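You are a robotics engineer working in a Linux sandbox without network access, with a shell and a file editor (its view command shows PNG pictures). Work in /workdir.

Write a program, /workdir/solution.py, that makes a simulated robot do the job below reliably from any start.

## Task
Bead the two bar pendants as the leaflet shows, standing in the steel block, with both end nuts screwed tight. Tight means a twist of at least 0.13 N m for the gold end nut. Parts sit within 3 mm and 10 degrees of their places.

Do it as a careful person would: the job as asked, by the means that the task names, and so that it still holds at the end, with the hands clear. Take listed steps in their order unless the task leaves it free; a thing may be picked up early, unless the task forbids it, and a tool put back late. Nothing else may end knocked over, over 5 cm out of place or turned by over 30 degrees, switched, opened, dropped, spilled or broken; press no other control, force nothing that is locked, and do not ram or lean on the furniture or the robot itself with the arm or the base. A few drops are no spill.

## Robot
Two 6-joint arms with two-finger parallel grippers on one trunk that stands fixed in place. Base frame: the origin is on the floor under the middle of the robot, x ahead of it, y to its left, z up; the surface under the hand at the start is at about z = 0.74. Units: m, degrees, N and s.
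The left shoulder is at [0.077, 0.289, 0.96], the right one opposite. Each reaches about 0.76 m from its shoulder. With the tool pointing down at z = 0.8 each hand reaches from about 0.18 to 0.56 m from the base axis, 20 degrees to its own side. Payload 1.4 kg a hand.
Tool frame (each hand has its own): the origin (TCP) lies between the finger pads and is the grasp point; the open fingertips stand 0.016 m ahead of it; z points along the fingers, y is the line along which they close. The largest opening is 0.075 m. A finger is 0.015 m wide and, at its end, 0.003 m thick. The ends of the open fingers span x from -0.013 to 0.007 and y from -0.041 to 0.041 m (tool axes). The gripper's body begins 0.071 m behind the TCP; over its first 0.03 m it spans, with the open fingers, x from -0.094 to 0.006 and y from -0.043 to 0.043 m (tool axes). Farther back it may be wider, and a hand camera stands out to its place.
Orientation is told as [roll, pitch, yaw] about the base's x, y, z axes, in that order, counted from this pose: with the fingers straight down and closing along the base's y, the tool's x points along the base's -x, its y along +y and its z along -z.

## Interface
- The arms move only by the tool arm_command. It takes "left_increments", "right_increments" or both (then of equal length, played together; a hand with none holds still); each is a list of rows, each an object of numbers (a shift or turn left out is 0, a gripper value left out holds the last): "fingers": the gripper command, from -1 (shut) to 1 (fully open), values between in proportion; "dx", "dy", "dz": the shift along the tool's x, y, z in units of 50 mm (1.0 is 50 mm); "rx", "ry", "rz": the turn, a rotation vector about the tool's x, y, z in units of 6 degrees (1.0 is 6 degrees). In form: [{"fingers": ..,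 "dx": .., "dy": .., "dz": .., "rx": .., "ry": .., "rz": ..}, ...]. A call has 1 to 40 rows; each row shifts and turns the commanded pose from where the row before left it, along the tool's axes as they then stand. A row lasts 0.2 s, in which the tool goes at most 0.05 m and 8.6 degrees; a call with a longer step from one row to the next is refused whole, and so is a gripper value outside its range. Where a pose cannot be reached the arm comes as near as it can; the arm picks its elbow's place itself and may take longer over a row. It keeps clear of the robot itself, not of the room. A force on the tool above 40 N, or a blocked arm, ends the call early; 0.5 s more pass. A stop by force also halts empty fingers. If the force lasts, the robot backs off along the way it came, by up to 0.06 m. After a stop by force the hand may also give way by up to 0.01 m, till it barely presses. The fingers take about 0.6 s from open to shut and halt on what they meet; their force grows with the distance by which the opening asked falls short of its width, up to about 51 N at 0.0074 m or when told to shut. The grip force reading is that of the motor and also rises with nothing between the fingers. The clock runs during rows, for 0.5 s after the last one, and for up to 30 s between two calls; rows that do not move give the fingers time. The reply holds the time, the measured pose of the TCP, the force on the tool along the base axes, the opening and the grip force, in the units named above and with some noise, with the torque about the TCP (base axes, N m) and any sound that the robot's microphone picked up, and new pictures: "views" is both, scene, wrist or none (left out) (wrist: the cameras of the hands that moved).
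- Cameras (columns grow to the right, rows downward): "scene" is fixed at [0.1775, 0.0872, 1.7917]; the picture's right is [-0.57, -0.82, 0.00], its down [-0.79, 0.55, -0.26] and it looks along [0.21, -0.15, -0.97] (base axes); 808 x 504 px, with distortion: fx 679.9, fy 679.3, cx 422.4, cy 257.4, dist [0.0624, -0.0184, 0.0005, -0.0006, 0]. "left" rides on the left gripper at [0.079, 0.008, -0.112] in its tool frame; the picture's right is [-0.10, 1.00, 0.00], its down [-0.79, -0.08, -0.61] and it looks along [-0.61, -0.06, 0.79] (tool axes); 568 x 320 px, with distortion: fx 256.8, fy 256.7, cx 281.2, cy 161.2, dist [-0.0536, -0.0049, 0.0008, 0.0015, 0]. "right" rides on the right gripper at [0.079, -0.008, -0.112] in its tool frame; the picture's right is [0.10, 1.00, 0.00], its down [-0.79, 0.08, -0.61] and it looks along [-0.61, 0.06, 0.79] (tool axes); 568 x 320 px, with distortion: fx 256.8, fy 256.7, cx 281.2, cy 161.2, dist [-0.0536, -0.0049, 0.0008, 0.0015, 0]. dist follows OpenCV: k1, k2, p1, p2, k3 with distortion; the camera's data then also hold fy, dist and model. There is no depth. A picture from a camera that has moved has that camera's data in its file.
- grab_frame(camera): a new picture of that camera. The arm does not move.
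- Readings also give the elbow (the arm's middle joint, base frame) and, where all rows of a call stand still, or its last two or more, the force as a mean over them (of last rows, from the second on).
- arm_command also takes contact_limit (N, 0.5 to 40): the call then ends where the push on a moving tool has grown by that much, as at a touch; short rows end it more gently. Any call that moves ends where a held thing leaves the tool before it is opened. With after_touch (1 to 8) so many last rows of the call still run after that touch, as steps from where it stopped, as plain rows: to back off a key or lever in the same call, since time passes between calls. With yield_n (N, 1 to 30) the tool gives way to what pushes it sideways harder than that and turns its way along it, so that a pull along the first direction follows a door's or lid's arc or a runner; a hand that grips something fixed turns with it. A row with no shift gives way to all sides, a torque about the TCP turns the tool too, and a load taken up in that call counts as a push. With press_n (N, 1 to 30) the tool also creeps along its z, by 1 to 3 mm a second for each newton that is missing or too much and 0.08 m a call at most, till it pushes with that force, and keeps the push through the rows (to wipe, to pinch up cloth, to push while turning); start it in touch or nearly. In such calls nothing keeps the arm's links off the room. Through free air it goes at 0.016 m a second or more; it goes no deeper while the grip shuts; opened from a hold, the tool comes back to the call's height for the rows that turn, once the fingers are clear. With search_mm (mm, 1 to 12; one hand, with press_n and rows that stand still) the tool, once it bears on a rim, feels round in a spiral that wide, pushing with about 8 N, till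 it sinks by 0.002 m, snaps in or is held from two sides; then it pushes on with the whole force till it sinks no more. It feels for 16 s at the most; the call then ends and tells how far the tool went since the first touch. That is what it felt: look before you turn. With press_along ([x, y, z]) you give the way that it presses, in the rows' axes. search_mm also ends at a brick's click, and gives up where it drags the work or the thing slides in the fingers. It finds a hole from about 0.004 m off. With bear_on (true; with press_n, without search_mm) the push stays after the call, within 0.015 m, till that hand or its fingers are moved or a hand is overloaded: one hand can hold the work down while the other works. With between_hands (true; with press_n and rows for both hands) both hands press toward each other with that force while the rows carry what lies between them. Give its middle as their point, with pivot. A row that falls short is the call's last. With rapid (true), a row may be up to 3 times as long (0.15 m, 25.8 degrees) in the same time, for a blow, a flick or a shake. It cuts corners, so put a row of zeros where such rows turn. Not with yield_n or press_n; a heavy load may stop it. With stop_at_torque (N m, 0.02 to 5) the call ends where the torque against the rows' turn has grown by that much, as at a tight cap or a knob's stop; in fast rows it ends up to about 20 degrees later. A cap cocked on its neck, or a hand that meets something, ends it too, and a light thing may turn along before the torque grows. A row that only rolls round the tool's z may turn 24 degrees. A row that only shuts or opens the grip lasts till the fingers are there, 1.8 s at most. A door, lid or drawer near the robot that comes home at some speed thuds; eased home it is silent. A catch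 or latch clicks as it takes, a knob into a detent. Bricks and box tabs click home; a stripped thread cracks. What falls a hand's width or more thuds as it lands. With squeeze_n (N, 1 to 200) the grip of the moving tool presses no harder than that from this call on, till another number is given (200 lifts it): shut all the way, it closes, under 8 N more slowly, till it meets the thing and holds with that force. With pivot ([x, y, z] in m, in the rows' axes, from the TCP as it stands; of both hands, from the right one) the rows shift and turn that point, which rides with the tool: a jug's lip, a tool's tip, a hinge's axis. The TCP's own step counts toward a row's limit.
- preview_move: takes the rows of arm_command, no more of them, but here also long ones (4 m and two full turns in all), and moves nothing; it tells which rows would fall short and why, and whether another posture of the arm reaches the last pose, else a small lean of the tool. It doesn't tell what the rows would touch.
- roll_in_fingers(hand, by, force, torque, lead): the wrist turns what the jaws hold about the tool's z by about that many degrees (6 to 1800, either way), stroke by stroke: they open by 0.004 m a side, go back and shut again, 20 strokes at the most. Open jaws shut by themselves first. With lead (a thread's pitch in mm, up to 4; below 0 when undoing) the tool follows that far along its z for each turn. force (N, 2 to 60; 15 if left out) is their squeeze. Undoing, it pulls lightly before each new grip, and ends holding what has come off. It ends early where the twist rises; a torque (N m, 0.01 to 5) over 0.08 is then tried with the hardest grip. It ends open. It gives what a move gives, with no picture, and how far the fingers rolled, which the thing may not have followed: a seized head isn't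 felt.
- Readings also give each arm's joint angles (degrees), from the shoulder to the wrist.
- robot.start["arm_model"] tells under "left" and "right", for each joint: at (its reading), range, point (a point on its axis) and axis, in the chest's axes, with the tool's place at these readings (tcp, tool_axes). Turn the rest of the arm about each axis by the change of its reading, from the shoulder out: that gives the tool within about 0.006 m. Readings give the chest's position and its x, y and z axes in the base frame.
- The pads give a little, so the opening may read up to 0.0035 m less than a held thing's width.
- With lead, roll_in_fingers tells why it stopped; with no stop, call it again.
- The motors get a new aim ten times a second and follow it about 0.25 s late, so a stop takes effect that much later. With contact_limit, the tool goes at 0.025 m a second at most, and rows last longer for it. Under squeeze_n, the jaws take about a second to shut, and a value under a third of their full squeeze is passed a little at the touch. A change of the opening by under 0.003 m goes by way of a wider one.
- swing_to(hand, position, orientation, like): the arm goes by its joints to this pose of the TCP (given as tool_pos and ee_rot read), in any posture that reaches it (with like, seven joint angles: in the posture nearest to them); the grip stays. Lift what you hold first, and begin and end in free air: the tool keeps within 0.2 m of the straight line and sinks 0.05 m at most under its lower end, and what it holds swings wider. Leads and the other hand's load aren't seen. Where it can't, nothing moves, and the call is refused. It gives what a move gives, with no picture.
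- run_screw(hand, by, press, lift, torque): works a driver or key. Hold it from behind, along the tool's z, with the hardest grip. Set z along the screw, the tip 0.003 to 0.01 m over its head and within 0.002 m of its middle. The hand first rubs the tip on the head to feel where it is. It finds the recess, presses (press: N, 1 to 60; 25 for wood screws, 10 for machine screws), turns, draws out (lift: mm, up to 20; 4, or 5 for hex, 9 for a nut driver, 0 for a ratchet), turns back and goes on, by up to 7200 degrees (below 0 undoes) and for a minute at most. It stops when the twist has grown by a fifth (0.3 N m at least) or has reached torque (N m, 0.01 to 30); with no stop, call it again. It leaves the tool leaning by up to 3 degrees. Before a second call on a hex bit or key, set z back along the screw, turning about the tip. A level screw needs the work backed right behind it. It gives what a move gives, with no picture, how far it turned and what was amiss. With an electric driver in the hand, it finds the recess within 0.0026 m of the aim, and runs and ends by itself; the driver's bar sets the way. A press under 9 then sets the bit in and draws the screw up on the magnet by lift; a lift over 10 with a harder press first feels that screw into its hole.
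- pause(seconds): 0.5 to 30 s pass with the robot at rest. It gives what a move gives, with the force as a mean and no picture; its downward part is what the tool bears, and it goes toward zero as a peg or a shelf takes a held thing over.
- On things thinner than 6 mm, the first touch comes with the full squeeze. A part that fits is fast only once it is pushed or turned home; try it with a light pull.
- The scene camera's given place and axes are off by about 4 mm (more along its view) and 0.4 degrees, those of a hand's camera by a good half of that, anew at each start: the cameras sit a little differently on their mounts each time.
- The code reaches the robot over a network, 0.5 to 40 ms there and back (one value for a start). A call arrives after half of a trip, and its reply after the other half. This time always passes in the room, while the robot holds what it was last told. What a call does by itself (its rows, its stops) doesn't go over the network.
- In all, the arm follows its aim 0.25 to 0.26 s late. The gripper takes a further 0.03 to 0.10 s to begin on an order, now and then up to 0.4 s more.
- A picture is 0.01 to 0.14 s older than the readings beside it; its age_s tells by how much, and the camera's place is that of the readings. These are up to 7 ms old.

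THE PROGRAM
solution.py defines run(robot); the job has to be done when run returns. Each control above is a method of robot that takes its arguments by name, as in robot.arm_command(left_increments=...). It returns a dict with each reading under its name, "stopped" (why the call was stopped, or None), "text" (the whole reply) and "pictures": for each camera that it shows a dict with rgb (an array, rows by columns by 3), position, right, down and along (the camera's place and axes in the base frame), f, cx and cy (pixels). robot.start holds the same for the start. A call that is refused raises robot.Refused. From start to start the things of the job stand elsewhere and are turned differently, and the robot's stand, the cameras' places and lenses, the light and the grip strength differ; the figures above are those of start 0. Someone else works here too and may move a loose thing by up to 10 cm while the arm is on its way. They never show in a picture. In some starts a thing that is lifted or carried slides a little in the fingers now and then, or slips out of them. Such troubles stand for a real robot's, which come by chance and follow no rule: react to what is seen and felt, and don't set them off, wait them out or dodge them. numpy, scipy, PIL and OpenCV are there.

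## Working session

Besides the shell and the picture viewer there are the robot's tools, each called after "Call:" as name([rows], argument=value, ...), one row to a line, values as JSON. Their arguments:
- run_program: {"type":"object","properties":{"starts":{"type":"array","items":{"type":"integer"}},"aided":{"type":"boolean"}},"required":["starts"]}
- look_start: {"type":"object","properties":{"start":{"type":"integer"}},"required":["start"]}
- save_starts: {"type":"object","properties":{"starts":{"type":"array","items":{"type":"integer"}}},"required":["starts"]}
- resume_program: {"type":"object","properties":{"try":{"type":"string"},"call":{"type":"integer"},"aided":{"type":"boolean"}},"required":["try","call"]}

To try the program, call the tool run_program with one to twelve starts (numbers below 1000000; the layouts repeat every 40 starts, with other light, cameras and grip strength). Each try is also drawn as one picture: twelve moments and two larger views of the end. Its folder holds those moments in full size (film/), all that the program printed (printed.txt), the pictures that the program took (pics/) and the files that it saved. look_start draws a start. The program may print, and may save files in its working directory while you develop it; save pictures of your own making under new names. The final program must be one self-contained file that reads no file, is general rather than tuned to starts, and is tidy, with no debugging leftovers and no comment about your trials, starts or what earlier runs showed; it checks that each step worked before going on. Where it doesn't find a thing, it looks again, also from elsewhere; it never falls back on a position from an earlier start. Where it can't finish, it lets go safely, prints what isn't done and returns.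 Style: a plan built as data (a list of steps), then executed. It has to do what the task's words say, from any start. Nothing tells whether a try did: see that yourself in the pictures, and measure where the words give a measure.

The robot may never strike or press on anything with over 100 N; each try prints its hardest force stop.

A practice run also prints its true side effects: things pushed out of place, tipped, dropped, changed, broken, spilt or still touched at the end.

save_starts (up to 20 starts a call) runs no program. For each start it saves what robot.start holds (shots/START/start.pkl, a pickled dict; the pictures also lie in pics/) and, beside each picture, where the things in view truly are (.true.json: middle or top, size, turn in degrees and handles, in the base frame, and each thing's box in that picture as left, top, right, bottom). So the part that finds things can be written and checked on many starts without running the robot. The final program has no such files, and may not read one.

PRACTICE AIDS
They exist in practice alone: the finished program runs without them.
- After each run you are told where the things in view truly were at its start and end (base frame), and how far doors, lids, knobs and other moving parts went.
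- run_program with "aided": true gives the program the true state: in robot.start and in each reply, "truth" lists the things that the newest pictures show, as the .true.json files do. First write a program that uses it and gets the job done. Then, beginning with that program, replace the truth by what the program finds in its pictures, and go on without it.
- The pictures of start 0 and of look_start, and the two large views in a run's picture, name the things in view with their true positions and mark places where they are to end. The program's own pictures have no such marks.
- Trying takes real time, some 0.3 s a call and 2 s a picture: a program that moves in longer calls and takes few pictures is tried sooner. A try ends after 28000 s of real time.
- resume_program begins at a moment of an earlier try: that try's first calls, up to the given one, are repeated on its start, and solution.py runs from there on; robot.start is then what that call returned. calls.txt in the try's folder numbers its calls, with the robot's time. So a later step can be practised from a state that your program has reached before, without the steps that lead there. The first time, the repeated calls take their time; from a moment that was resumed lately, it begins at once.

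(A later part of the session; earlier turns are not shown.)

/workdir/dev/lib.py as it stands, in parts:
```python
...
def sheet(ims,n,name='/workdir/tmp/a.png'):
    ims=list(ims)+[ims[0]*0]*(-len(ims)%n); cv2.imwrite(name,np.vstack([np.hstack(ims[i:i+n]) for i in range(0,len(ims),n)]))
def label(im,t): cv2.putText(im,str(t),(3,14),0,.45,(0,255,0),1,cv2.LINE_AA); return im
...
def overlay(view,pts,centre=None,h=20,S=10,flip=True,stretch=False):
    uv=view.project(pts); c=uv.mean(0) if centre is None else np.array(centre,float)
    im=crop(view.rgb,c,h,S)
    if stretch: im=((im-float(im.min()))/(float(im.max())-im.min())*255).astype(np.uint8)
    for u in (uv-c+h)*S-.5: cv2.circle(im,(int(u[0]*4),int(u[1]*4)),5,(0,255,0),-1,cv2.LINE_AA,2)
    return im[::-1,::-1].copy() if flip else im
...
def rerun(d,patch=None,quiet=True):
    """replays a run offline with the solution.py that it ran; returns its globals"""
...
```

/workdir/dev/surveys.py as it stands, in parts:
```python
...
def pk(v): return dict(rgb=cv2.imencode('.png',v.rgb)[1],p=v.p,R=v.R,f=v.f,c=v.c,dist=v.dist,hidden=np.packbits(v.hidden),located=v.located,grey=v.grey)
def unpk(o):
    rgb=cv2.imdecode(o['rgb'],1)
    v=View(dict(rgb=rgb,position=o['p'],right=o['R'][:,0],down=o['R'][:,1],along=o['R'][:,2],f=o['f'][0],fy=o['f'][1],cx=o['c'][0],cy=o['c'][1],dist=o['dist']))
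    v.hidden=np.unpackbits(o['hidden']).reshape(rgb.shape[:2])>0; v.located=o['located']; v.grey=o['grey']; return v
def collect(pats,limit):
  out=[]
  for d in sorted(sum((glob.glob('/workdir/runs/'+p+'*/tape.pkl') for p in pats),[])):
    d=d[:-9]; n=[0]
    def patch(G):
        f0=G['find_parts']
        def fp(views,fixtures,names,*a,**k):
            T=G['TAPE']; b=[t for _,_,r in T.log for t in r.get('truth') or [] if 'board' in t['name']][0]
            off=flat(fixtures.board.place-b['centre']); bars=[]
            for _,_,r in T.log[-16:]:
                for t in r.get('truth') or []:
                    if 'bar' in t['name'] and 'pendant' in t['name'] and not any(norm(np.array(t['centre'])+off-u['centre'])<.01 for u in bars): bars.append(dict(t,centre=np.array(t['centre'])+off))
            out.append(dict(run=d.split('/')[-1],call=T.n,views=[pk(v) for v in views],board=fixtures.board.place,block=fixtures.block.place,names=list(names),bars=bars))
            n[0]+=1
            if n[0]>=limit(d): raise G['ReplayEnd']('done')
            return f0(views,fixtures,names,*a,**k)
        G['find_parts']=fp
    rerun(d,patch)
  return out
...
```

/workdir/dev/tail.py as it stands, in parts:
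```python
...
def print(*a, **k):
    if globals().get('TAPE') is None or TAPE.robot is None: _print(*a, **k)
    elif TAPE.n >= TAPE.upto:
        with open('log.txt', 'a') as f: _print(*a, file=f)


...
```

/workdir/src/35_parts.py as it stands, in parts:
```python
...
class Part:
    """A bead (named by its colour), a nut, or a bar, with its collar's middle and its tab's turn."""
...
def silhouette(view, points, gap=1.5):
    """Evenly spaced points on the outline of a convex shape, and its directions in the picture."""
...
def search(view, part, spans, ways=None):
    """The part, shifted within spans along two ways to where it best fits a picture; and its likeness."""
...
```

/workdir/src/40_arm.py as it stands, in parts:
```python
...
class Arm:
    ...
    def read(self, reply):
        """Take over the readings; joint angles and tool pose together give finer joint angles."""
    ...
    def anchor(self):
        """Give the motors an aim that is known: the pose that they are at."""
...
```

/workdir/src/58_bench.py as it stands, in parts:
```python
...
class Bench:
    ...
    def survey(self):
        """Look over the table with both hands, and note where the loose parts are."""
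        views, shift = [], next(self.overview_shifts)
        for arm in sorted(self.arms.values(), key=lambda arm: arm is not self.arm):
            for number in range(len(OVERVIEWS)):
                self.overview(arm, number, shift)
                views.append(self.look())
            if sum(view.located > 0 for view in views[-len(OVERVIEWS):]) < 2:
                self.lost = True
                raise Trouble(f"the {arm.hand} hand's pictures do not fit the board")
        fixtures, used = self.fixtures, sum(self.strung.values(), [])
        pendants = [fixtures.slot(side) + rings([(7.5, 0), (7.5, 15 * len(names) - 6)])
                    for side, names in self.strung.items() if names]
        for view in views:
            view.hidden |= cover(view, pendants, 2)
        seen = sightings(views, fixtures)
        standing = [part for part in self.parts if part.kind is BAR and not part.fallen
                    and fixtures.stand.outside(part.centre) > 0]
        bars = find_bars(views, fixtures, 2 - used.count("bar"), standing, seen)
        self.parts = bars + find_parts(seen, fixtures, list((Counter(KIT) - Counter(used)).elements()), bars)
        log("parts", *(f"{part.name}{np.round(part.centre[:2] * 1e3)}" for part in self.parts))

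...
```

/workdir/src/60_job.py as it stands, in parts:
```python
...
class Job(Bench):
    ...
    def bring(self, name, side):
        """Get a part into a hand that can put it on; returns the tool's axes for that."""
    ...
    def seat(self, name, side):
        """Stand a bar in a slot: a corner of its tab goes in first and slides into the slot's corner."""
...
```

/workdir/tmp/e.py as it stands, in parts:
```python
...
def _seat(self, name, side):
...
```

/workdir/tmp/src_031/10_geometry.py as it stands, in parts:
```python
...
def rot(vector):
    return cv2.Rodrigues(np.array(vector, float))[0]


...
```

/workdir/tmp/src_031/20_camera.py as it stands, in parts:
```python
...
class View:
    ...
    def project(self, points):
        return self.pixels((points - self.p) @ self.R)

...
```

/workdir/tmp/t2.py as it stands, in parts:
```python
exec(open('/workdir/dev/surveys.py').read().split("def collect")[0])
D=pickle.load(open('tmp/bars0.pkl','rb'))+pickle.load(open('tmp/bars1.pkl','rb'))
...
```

```bash
cd /workdir; for s in 220 222; do echo "--- $s"; grep -E "=====|DROPPED|TRUE|grip|bars|fallen|shut|put down|landed|inspected|seat bar|sighted|seated|Trace|Error" runs/032_start$s/log.txt | cut -c1-170 | head -75; done
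```

```text
--- 220
0 0 ===== seat bar left 0
18 50 bars 0.28 0.26
18 50 grip bar [ 416.45 -119.82  768.7 ] right [30. 21.] [ 1.36  0.   14.54] True
19 58 sighted bar [-0.09 -2.17  0.  ] 0.55 [ 416.36 -122.    768.7 ]
24 63 sighted bar [0.25 0.01 0.  ] 0.49 [ 416.61 -121.98  768.7 ]
25 65 shut 13.0
26 67 TRUE pick ([0.424, -0.12, 0.809], 0, -90.0) ([0.425, -0.18, 0.79], 0, -90.0)
29 72 DROPPED 0.13
seat bar (left): dropped on purpose
29 72 ===== seat bar left 1
49 114 bars 0.33 0.12
49 114 fallen 0.18@90 0.14@90 0.16@90 0.34@90 0.15@81 0.17@90 0.16@90 0.17@90
49 114 grip bar [415.45 -47.52 757.  ] left [-99.  42.] [-30.02   0.    43.38] False
50 148 sighted bar [-0.18 -0.33  0.  ] 0.32 [415.27 -47.85 757.  ]
57 156 sighted bar [0.43 0.94 0.  ] 0.2 [415.7  -46.91 757.  ]
57 156 TRUE pick ([0.427, -0.025, 0.757], 91, 161.0) ([0.425, -0.18, 0.79], 0, -90.0)
seat bar (left): the bar part is not where it was seen
57 156 ===== seat bar left 2
74 198 bars 0.33 0.08
74 198 fallen 0.16@90 0.14@90 0.21@96 0.32@90 0.21@96 0.17@90 0.19@102
74 198 grip bar [416.45 -48.02 757.  ] left [-99.  45.] [-28.45   0.    45.08] False
77 238 sighted bar [-0.46  3.03  0.  ] 0.25 [415.99 -44.99 757.  ]
77 238 TRUE pick ([0.427, -0.025, 0.757], 91, 161.0) ([0.425, -0.18, 0.79], 0, -90.0)
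seat bar (left): the bar part is not where it was seen
77 238 ===== seat bar left 3
100 290 bars 0.35 0.12
100 290 fallen 0.19@90 0.18@102 0.11@90 0.34@90 0.18@81 0.19@108 0.19@105
100 290 grip bar [415.17 -45.14 757.  ] left [-101.   45.] [-28.45   0.    45.08] False
103 333 sighted bar [0.66 0.71 0.  ] 0.38 [415.83 -44.43 757.  ]
116 348 sighted bar [0.92 2.35 0.  ] 0.3 [416.75 -42.08 757.  ]
117 350 shut 1.7
118 352 TRUE pick ([0.426, -0.024, 0.773], 91, 163.0) ([0.425, -0.18, 0.79], 0, -90.0)
118 352 put down [277.57 217.87 766.5 ] [ 10. -45.] 0
120 360 landed [-16.59   2.66   2.38] 5.14432162448484
123 364 TRUE put_down ([0.27, 0.219, 0.788], 0, -3.0) ([0.425, -0.18, 0.79], 0, -90.0)
123 364 grip bar [260.99 220.53 766.5 ] right [71. 21.] [ 1.18  0.   14.07] True
128 377 sighted bar [ 0.98 -0.67  0.  ] 0.56 [261.96 219.86 766.5 ]
134 400 sighted bar [0.1  0.23 0.  ] 0.59 [262.07 220.09 766.5 ]
134 400 inspected bar 4 0.55 0.57 0 [0. 0. 1.] 87.39897196026436
134 400 TRUE inspect ([0.27, 0.219, 0.788], 0, -3.0) ([0.425, -0.18, 0.79], 0, -90.0)
134 400 TRUE pick ([0.27, 0.219, 0.788], 0, -3.0) ([0.425, -0.18, 0.79], 0, -90.0)
134 400 grip bar [262.07 220.09 766.5 ] right [72. 21.] [ 1.18  0.   14.07] True
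139 414 sighted bar [-0.05 -0.18  0.  ] 0.57 [262.02 219.91 766.5 ]
168 447 sighted bar [0. 0. 0.] 0.55 [262.02 219.91 766.5 ]
169 448 shut 12.8
172 452 TRUE pick ([0.268, 0.215, 0.8], 1, -4.0) ([0.425, -0.18, 0.79], 0, -90.0)
184 472 seated [ 1.16 -1.27  0.05]
189 477 TRUE confirm ([0.384, 0.085, 0.802], 0, -91.0) ([0.425, -0.18, 0.79], 0, -90.0)
189 477 ===== seat bar right 0
189 477 grip bar [ 417.17 -179.44  768.7 ] right [15. 21.] [ 1.36  0.   14.54] True
192 483 sighted bar [0.31 0.23 0.  ] 0.58 [ 417.48 -179.21  768.7 ]
196 488 sighted bar [0.44 0.01 0.  ] 0.53 [ 417.92 -179.2   768.7 ]
197 490 shut 13.0
198 492 TRUE pick ([0.384, 0.085, 0.802], 0, -91.0) ([0.425, -0.18, 0.808], 0, -90.0)
201 498 DROPPED 0.58
seat bar (right): dropped on purpose
201 498 ===== seat bar right 1
216 536 bars 0.14 0.09
216 536 fallen 0.16@90 0.11@63 0.42@90 0.11@90 0.22@108 0.21@90 0.19@96 0.19@90 0.17@105
216 536 grip bar [418.67 -64.64 757.  ] left [-0. 21.] [38.53  0.   -0.26] False
219 574 sighted bar [-0.02 -0.25  0.  ] 0.53 [418.65 -64.89 757.  ]
228 584 sighted bar [ 0.17 -0.01  0.  ] 0.5 [418.81 -64.9  757.  ]
229 586 shut 1.7
232 590 TRUE pick ([0.384, 0.085, 0.802], 0, -91.0) ([0.447, -0.064, 0.774], 90, -90.0)
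232 590 put down [389.02 208.11 757.  ] [81. 21.] 90
236 595 TRUE put_down ([0.384, 0.085, 0.802], 0, -91.0) ([0.484, -0.054, 0.757], 91, -87.0)
seat bar (right): the left arm was stopped on its way
236 595 ===== seat bar right 2
263 645 bars 0.14 0.12
263 645 fallen 0.18@90 0.14@90 0.29@90 0.18@81 0.18@99 0.19@90 0.20@90
263 645 grip bar [445.67 -55.14 756.99] right [ 3. 21.] [38.53 -0.   -0.26] False
264 676 sighted bar [9.01 0.38 0.  ] 0.35 [454.67 -54.76 756.99]
264 676 TRUE pick ([0.384, 0.085, 0.802], 0, -91.0) ([0.484, -0.054, 0.757], 91, -87.0)
264 676 grip bar [454.67 -54.76 756.99] right [ 3. 21.] [38.53 -0.   -0.26] False
265 679 sighted bar [0.21 0.9  0.  ] 0.38 [454.88 -53.85 756.99]
--- 222
0 0 ===== seat bar left 0
18 48 bars 0.34 0.28
18 48 grip bar [ 379.19 -269.86  768.7 ] right [30. 21.] [ 1.36  0.   14.54] True
19 56 sighted bar [0.38 0.39 0.  ] 0.56 [ 379.57 -269.46  768.7 ]
24 62 sighted bar [0.17 0.11 0.  ] 0.52 [ 379.74 -269.35  768.7 ]
25 63 shut 13.1
26 65 TRUE pick ([0.375, -0.27, 0.81], 0, -90.0) ([0.375, -0.33, 0.79], 0, -90.0)
29 70 DROPPED 0.15
seat bar (left): dropped on purpose
29 70 ===== seat bar left 1
44 106 bars 0.34 0.14
44 106 fallen 0.07@90 0.16@90 0.18@102 0.20@99 0.20@81 0.16@90 0.18@90 0.17@90
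44 106 grip bar [ 365.19 -243.56  760.43] right [86. 21.] [-32.56   0.    36.42] False
47 149 sighted bar [0.63 0.18 0.  ] 0.21 [ 365.82 -243.38  760.43]
47 149 TRUE pick ([0.366, -0.238, 0.788], 0, -90.0) ([0.375, -0.33, 0.79], 0, -90.0)
seat bar (left): the bar part is not where it was seen
47 149 ===== seat bar left 2
63 187 bars 0.41 0.07
63 187 fallen 0.12@75 0.16@90 0.25@90 0.22@78 0.23@93 0.18@90 0.24@90 0.22@81
63 187 grip bar [ 383.69 -325.06  771.2 ] right [-99.  33.] [-31.75  -0.    36.18] False
66 226 sighted bar [ 9.31 18.87  0.  ] 0.16 [ 393.   -306.19  771.2 ]
66 226 TRUE pick ([0.366, -0.238, 0.788], 0, -90.0) ([0.375, -0.33, 0.79], 0, -90.0)
seat bar (left): the bar part is not where it was seen
66 226 ===== seat bar left 3
88 277 bars 0.36 0.11
88 277 fallen 0.05@90 0.13@75 0.19@90 0.21@105 0.20@96 0.18@90 0.20@96
88 277 grip bar [ 370.11 -237.55  766.25] right [82. 21.] [-33.83   0.    30.67] False
89 310 sighted bar [-3.23 16.17  0.  ] 0.21 [ 366.88 -221.38  766.25]
89 310 TRUE pick ([0.366, -0.238, 0.788], 0, -90.0) ([0.375, -0.33, 0.79], 0, -90.0)
seat bar (left): the bar part is not where it was seen
89 310 ===== seat bar left 4
104 348 bars 0.35 0.09
104 348 fallen 0.14@90 0.16@78 0.20@90 0.16@105 0.18@108 0.20@96 0.17@90 0.22@102 0.18@90
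104 348 grip bar [ 389.11 -251.55  777.56] right [94. 21.] [-38.32  -0.    20.33] False
107 391 sighted bar [ 6.7  -2.63  0.  ] 0.23 [ 395.81 -254.18  777.56]
107 391 TRUE pick ([0.366, -0.238, 0.788], 0, -90.0) ([0.375, -0.33, 0.79], 0, -90.0)
seat bar (left): the bar part is not where it was seen
107 391 ===== seat bar left 5
122 428 bars 0.35 0.13
122 428 fallen 0.07@90 0.17@90 0.18@102 0.21@78 0.20@84 0.16@90 0.17@90 0.17@90
122 428 grip bar [ 368.11 -240.05  759.53] right [81. 21.] [-31.88  -0.    37.12] False
125 471 sighted bar [  0.27 -15.71   0.  ] 0.15 [ 368.38 -255.76  759.53]
125 471 TRUE pick ([0.366, -0.238, 0.788], 0, -90.0) ([0.375, -0.33, 0.79], 0, -90.0)
seat bar (left): the bar part is not where it was seen
Not done: seat bar (left)
Not done: seat bar (right)
```

```bash
cd /workdir && for s in 220 225 226; do echo "--- $s"; grep -E "=====|DROPPED|TRUE (put|insp|conf)|grip|fallen|shut|put down|landed|inspected|seat bar|sighted|seated|Trace|Error|short|AGAIN" runs/032_start$s/log.txt | cut -c1-150 | awk -v s=$s 's!=220 || $1>264' | head -52; done
```

```text
--- 220
seat bar (left): dropped on purpose
seat bar (left): the bar part is not where it was seen
seat bar (left): the bar part is not where it was seen
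seat bar (right): dropped on purpose
seat bar (right): the left arm was stopped on its way
265 679 sighted bar [0.21 0.9  0.  ] 0.38 [454.88 -53.85 756.99]
279 696 sighted bar [-0.35 -1.18  0.  ] 0.28 [454.53 -55.04 756.99]
280 698 shut 1.4
281 700 put down [ 300.15 -239.04  756.99] [14. 21.] 90
283 707 landed [-12.79  -2.94  -0.1 ] 93.84026641584848
286 710 TRUE put_down ([0.384, 0.085, 0.802], 0, -91.0) ([0.316, -0.237, 0.757], 91, -75.0)
286 710 grip bar [ 287.36 -241.99  757.  ] right [ 14. -28.] [33.77  0.   32.98] False
287 718 sighted bar [-1.13 -0.51  0.  ] 0.44 [ 286.22 -242.5   757.  ]
291 723 sighted bar [-0.13  0.12  0.  ] 0.4 [ 286.1  -242.37  757.  ]
292 725 shut 1.9
293 727 put down [311.72  26.83 766.5 ] [82. 62.] 0
296 736 landed [-5.77 -2.75 -0.54] 1.2296895566328647
299 740 TRUE put_down ([0.384, 0.085, 0.802], 0, -91.0) ([0.315, 0.023, 0.788], 0, -54.0)
299 740 grip bar [305.94  24.08 766.5 ] right [58. 21.] [ 1.18  0.   14.07] True
300 744 sighted bar [ 0.46 -0.46  0.  ] 0.55 [306.41  23.62 766.5 ]
305 767 sighted bar [0.1  0.65 0.  ] 0.54 [306.51  24.27 766.5 ]
305 767 inspected bar 4 0.54 0.59 0 [0. 0. 1.] 38.17792393652344
305 767 TRUE inspect ([0.384, 0.085, 0.802], 0, -91.0) ([0.315, 0.023, 0.788], 0, -54.0)
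305 767 grip bar [306.51  24.27 766.5 ] left [-52.  21.] [ 1.18  0.   14.07] True
306 771 sighted bar [ 0.   -0.22  0.  ] 0.61 [306.52  24.05 766.5 ]
314 780 sighted bar [0.1  0.07 0.  ] 0.58 [306.62  24.12 766.5 ]
315 782 shut 13.1
325 799 seated [ 0.53  1.83 -0.2 ]
328 803 TRUE confirm ([0.384, 0.085, 0.802], 0, -91.0) ([0.384, 0.015, 0.802], 0, -93.0)
--- 225
0 0 ===== seat bar left 0
26 56 grip bar [ 482.83 -161.38  768.7 ] right [18. 21.] [ 1.36  0.   14.54] True
27 64 sighted bar [0.28 0.25 0.  ] 0.57 [ 483.11 -161.13  768.7 ]
32 70 sighted bar [ 0.05 -0.12  0.  ] 0.53 [ 483.16 -161.25  768.7 ]
33 72 shut 12.6
37 79 DROPPED 0.31
seat bar (left): dropped on purpose
37 79 ===== seat bar left 1
62 123 fallen 0.13@90 0.18@96 0.20@90 0.42@90 0.17@102 0.17@96 0.17@90
62 123 grip bar [ 431.29 -103.7   756.99] left [ 6. 33.] [-31.75   0.    36.18] False
63 160 sighted bar [-0.56  0.09  0.  ] 0.46 [ 430.73 -103.61  756.99]
78 178 sighted bar [-0.06  0.87  0.  ] 0.39 [ 430.67 -102.74  756.99]
79 180 shut 1.7
80 182 put down [367.07  61.52 766.5 ] [-128.  -57.] 0
83 192 landed [-1.31  3.57  1.12] 1.772169388444746
86 196 TRUE put_down ([0.37, 0.061, 0.788], 0, 164.0) ([0.475, -0.23, 0.79], 0, -90.0)
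86 196 grip bar [365.77  65.09 766.5 ] left [-36.  21.] [ 1.18  0.   14.07] True
87 203 sighted bar [-0.18 -0.5   0.  ] 0.56 [365.59  64.59 766.5 ]
90 217 sighted bar [0.08 0.1  0.  ] 0.54 [365.67  64.68 766.5 ]
90 217 inspected bar 4 0.55 0.58 0 [0. 0. 1.] 71.89137162026213
90 217 TRUE inspect ([0.37, 0.061, 0.788], 0, 164.0) ([0.475, -0.23, 0.79], 0, -90.0)
90 217 grip bar [365.67  64.68 766.5 ] left [-33.  21.] [ 1.18  0.   14.07] True
91 221 sighted bar [ 0.07 -0.21  0.  ] 0.59 [365.74  64.47 766.5 ]
95 226 sighted bar [-0.04  0.65  0.  ] 0.63 [365.71  65.13 766.5 ]
96 228 shut 12.8
104 245 seated [-0.03  0.92  0.35]
107 248 TRUE confirm ([0.435, 0.035, 0.802], 0, 94.0) ([0.475, -0.23, 0.79], 0, -90.0)
107 248 ===== seat bar right 0
107 248 grip bar [ 485.97 -221.3   768.7 ] right [ 3. 21.] [ 1.36  0.   14.54] True
110 259 sighted bar [0.34 0.16 0.  ] 0.58 [ 486.31 -221.14  768.7 ]
115 266 sighted bar [ 0.42 -0.08  0.  ] 0.56 [ 486.73 -221.21  768.7 ]
116 267 shut 13.2
118 272 short []
seat bar (right): the right arm was stopped on its way
119 273 ===== seat bar right 1
140 315 fallen 0.10@90 0.15@90 0.46@90 0.20@105 0.19@99 0.21@90 0.22@90
140 315 grip bar [ 446.72 -198.52  756.99] right [ 6. 33.] [-31.75   0.    36.18] False
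143 352 sighted bar [ 0.31 -0.21  0.  ] 0.4 [ 447.03 -198.73  756.99]
147 357 sighted bar [ 0.02 -0.12  0.  ] 0.37 [ 447.05 -198.85  756.99]
148 359 shut 1.6
149 361 put down [ 427.07 -100.5   766.5 ] [-62. -57.] 0
151 369 landed [-3.23 -0.66  2.06] 1.1457666584476796
154 373 TRUE put_down ([0.435, 0.035, 0.802], 0, 94.0) ([0.419, -0.108, 0.788], 0, -166.0)
154 373 grip bar [ 423.85 -101.16  766.5 ] right [24. 21.] [ 1.18  0.   14.07] True
155 380 sighted bar [-0.52 -0.55  0.  ] 0.55 [ 423.33 -101.7   766.5 ]
158 394 sighted bar [ 0.13 -0.21  0.  ] 0.56 [ 423.46 -101.91  766.5 ]
158 394 inspected bar 4 0.55 0.59 0 [0. 0. 1.] 106.5131918961637
158 394 TRUE inspect ([0.435, 0.035, 0.802], 0, 94.0) ([0.419, -0.108, 0.788], 0, -166.0)
158 394 grip bar [ 423.46 -101.91  766.5 ] right [32. 21.] [ 1.18  0.   14.07] True
159 397 sighted bar [0.15 0.41 0.  ] 0.57 [ 423.61 -101.51  766.5 ]
163 402 sighted bar [-0.1  -0.22  0.  ] 0.55 [ 423.51 -101.73  766.5 ]
164 404 shut 12.8
--- 226
0 0 ===== seat bar left 0
26 55 grip bar [ 466.26 -177.97  768.7 ] right [15. 21.] [ 1.36  0.   14.54] True
27 63 sighted bar [0.31 0.23 0.  ] 0.56 [ 466.57 -177.74  768.7 ]
33 70 sighted bar [ 0.24 -0.05  0.  ] 0.53 [ 466.81 -177.79  768.7 ]
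34 72 shut 13.0
38 79 DROPPED 0.13
seat bar (left): dropped on purpose
38 79 ===== seat bar left 1
57 120 fallen 0.12@90 0.04@90 0.18@90 0.38@90 0.19@90 0.17@90 0.19@90 0.18@90 0.18@90
57 120 grip bar [ 497.26 -137.67  756.99] right [33. 21.] [38.53 -0.   -0.26] False
60 161 sighted bar [-0.44 -0.17  0.  ] 0.36 [ 496.83 -137.85  756.99]
75 180 sighted bar [-0.38  0.49  0.  ] 0.29 [ 496.44 -137.35  756.99]
76 182 shut 1.8
77 184 put down [ 363.48 -226.8   756.99] [-53.  21.] 90
79 192 landed [-8.05 -4.01 -0.  ] 91.00287058161635
82 196 TRUE put_down ([0.377, -0.24, 0.757], 91, 37.0) ([0.475, -0.23, 0.79], 0, -90.0)
82 196 grip bar [ 355.43 -230.81  757.  ] right [-53. -22.] [35.85  0.   29.02] False
83 202 sighted bar [-0.28  0.61  0.  ] 0.51 [ 355.15 -230.19  757.  ]
87 207 sighted bar [0.12 0.01 0.  ] 0.5 [ 355.28 -230.18  757.  ]
88 209 shut 1.7
89 211 put down [335.15 -84.72 766.5 ] [67. 68.] 0
93 224 landed [-7.57 -2.13 -0.5 ] 2.132416530940625
96 227 TRUE put_down ([0.335, -0.08, 0.788], 0, 168.0) ([0.475, -0.23, 0.79], 0, -90.0)
96 227 grip bar [327.58 -86.85 766.5 ] right [34. 21.] [ 1.18  0.   14.07] True
97 232 sighted bar [-1.15 -1.2   0.  ] 0.53 [326.43 -88.05 766.5 ]
100 245 sighted bar [0.16 0.47 0.  ] 0.56 [326.59 -87.58 766.5 ]
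100 245 inspected bar 4 0.55 0.59 0 [0. 0. 1.] 79.48504485566092
100 245 TRUE inspect ([0.335, -0.08, 0.788], 0, 168.0) ([0.475, -0.23, 0.79], 0, -90.0)
100 245 grip bar [326.59 -87.58 766.5 ] right [34. 21.] [ 1.18  0.   14.07] True
101 249 sighted bar [ 0.08 -0.1   0.  ] 0.57 [326.67 -87.68 766.5 ]
105 254 sighted bar [ 0.08 -0.1   0.  ] 0.56 [326.74 -87.78 766.5 ]
106 256 shut 13.0
132 291 seated [0.43 0.39 0.34]
136 296 short ['right hand out of reach, approached as far as the arm can: row 6 (row 6: joint 4 at its end (1 is at the shoulder); short by 0.008 m a
seat bar (left): the right arm was stopped on its way
140 299 ===== seat bar left 2
144 302 short ['right hand out of reach, approached as far as the arm can: row 2 (row 2: joint 4 at its end (1 is at the shoulder); short by 0.006 m a
seat bar (left): the right arm was stopped on its way
146 304 ===== seat bar left 3
169 359 fallen 0.13@90 0.06@90 0.15@90 0.23@93 0.10@102 0.20@90 0.18@99 0.17@102 0.21@102
169 359 grip bar [ 463.86 -231.17  771.42] left [-88.  45.] [-27.39   0.    41.06] False
174 405 sighted bar [ 3.77 -3.18  0.  ] 0.14 [ 467.63 -234.35  771.42]
seat bar (left): the bar part is not where it was seen
174 405 ===== seat bar left 4
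201 454 fallen 0.23@90 0.17@99 0.07@90 0.18@108 0.19@90 0.20@90 0.19@108 0.19@96
201 454 grip bar [424.36  27.33 782.99] right [12. 21.] [29.19 -0.    3.32] False
204 490 sighted bar [0.35 0.49 0.  ] 0.3 [424.7   27.82 782.99]
210 497 sighted bar [-0.67 -0.2   0.  ] 0.33 [424.03  27.63 782.99]
211 499 shut 0.1
seat bar (left): the fingers do not hold the bar part
211 499 ===== seat bar left 5
234 545 fallen 0.05@90 0.12@90 0.13@96 0.21@90 0.19@90 0.17@90 0.19@102 0.18@90
```

```bash
cd /workdir && cat dev/strip.py; sed -n '/^228 /,/^236 595 =====/p' runs/032_start220/log.txt | cut -c1-250
```

```text
"""strip.py run from [to] [h S n dy]: crops around the fingertips"""
import sys
exec(open('/workdir/dev/lib.py').read())
a=sys.argv[1:]; d=a[0] if '/' in a[0] else sorted(glob.glob('/workdir/runs/'+a[0]+'*'))[-1]
v=[int(x) for x in a[1:]]; v+= [0,9999,36,4,5,0][len(v):]
T=load_tape(d); ims=[]
for i,(n,k,r) in enumerate(T):
    if v[0]<=i<=v[1] and r.get('pictures'):
        for h,p in r['pictures'].items():
            if h=='scene': continue
            ims.append(label(crop(p['rgb'],(280,125-v[5]),v[2],v[3],True) if v[2] else np.ascontiguousarray(p['rgb'][::-1,::-1,::-1]),f'{i} {h[0]}'))
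sheet(ims,v[4])
228 584 look l True 366/380
228 584 seen at 0.8
228 584 sighted bar [ 0.17 -0.01  0.  ] 0.5 [418.81 -64.9  757.  ]
228 584 off [-0.77  1.1  -0.59]
229 586 shut 1.7
232 590 look l True 374/378
232 590 TRUE pick ([0.384, 0.085, 0.802], 0, -91.0) ([0.447, -0.064, 0.774], 90, -90.0)
232 590 put down [389.02 208.11 757.  ] [81. 21.] 90
!!!! stopped 233 stopped in row 9 (left hand): the held thing left the tool; the commanded pose is now the measured one
233 593 short []
236 595 TRUE put_down ([0.384, 0.085, 0.802], 0, -91.0) ([0.484, -0.054, 0.757], 91, -87.0)
seat bar (right): the left arm was stopped on its way
236 595 ===== seat bar right 2
```

```bash
cd /workdir && cat > tmp/t.py <<'E'
exec(open('/workdir/dev/surveys.py').read().split("def collect")[0])
out=[]
for d in sys.argv[2:]:
    def patch(G):
        J=G['Job']; s0=J.sight; f0=G['find_bars']
        def sight(self,view,part,span,*a,**k):
            out.append(dict(kind='sight',run=d[-3:],call=G['TAPE'].n,view=pk(view),part=(part.name,part.centre.copy(),part.axis.copy(),part.turn),span=span))
            return s0(self,view,part,span,*a,**k)
        def fb(views,F,count,standing,seen):
            r=f0(views,F,count,standing,seen); T=G['TAPE']
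            out.append(dict(kind='survey',run=d[-3:],call=T.n,views=[pk(v) for v in views],board=F.board.place,block=F.block.place,count=count,bars=[(b.centre,b.axis) for b in r])); return r
        J.sight=sight; G['find_bars']=fb
    rerun('/workdir/runs/'+d,patch)
pickle.dump(out,open('tmp/'+sys.argv[1],'wb')); print(len(out))
E
(timeout 570 python3 tmp/t.py fA.pkl 032_start220 032_start225 > tmp/o0.txt 2>&1 & timeout 570 python3 tmp/t.py fB.pkl 032_start222 032_start226 > tmp/o1.txt 2>&1; wait); tail -n 3 tmp/o0.txt tmp/o1.txt;  sed -n '/^139 /,/^169 /p' runs/032_start220/log.txt | cut -c1-120
```

```text
==> tmp/o0.txt <==
  end: ReplayEnd('diverged at 29: arm_command for pause')
  end: ReplayEnd('diverged at 37: arm_command for pause')
6

==> tmp/o1.txt <==
  end: ReplayEnd('diverged at 29: arm_command for pause')
  end: ReplayEnd('diverged at 38: arm_command for pause')
6
139 414 look r True 111/126
139 414 sighted bar [-0.05 -0.18  0.  ] 0.57 [262.02 219.91 766.5 ]
141 417     line up [-3.16 -0.56] [ 0.07  0.64  0.76 -1.01 -0.16 -0.27]
143 419     line up [3.23 0.33] [-0.01  0.09 -0.3  -0.   -0.14 -0.01]
145 422     line up [-0.99  0.35] [ 0.01 -0.05 -0.46  0.43  0.01  0.02]
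147 423     lower [ 0.74 -2.31] [0.69 1.72]
150 426 look r True 109/131
150 426 seen at -2.9
152 430     line up [-1.92 -0.6 ] [ 0.02  0.82  0.38 -0.43 -0.04 -0.23]
154 432     line up [ 0.3  -0.23] [ 0.1  -0.07  0.31 -0.57 -0.41 -0.03]
156 434     lower [4.5 1.9] [0.66 1.73]
159 437 look r True 105/129
159 437 seen at 1.7
161 440     line up [-2.82 -0.54] [ 0.07  0.83 -0.06 -0.31 -0.04 -0.28]
163 442     line up [-0.76 -0.21] [-0.03  0.03  0.02 -0.45 -0.33  0.02]
165 444     lower [ 1.67 -1.65] [0.68 1.72]
168 447 look r True 105/130
168 447 seen at 0.4
168 447 sighted bar [0. 0. 0.] 0.55 [262.02 219.91 766.5 ]
168 447 off [ 0.88 -0.32 -0.41]
169 448 shut 12.8
```

```bash
cd /workdir && python3 - <<'E'
s=open('tmp/t.py').read()
s=s.replace("        J.sight=sight;","""        def _seat(self,name,side):
            if side not in G['_dropped']:
                G['_dropped'].add(side); self.bring(name,side); arm=self.arm; T=G['TAPE']
                while T.old[T.n+1][0]!='pause':
                    n,kw,_=T.old[T.n+1]
                    if n=='swing_to': arm.anchor(); raise G['Trouble']('x')
                    for r in kw[arm.hand+'_increments']:
                        arm.aim=arm.aim[0]+arm.aim[1]@np.array([r.get(k,0) for k in ('dx','dy','dz')])*.05,arm.aim[1]@rot(np.radians([6*r.get(k,0) for k in ('rx','ry','rz')]))
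                    arm.read(T.arm_command())
                T.pause(); raise G['Trouble']('x')
            J.seat(self,name,side)
        G['PLAN'][:]=[(_seat,n,s) for _,n,s in G['PLAN']]
        J.sight=sight;""")
open('tmp/t.py','w').write(s)
E
(timeout 570 python3 tmp/t.py fA.pkl 032_start220 032_start225 > tmp/o0.txt 2>&1 & timeout 570 python3 tmp/t.py fB.pkl 032_start222 032_start226 > tmp/o1.txt 2>&1; wait); tail -n 3 tmp/o0.txt tmp/o1.txt
cat > tmp/t2.py <<'E'
exec(open('/workdir/dev/surveys.py').read().split("def collect")[0])
D=pickle.load(open('tmp/fA.pkl','rb'))+pickle.load(open('tmp/fB.pkl','rb'))
ims=[]
for o in D:
    if o['kind']=='sight' and Part(*o['part']).fallen and (o['run'],o['call']) in [('220',c) for c in (50,57,77,103,116,264,279)]+[('226',60),('226',75),('225',78),('225',147),('220',291)]:
        v=unpk(o['view']); s,sc=search(v,Part(*o['part']),(o['span'],)*2)
        pts=np.vstack([silhouette(v,p,3)[0] for p in s.pieces]); v.rgb=(v.rgb*(1-.3*v.hidden[...,None])).astype(np.uint8)
        ims.append(label(overlay(v,pts,v.project(s.centre+.018*s.axis),h=65,S=3),f"{o['run']} {o['call']} {sc:.2f}"))
sheet(ims,4)
E
python3 tmp/t2.py
```

```text
==> tmp/o0.txt <==
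49

==> tmp/o1.txt <==
32
```

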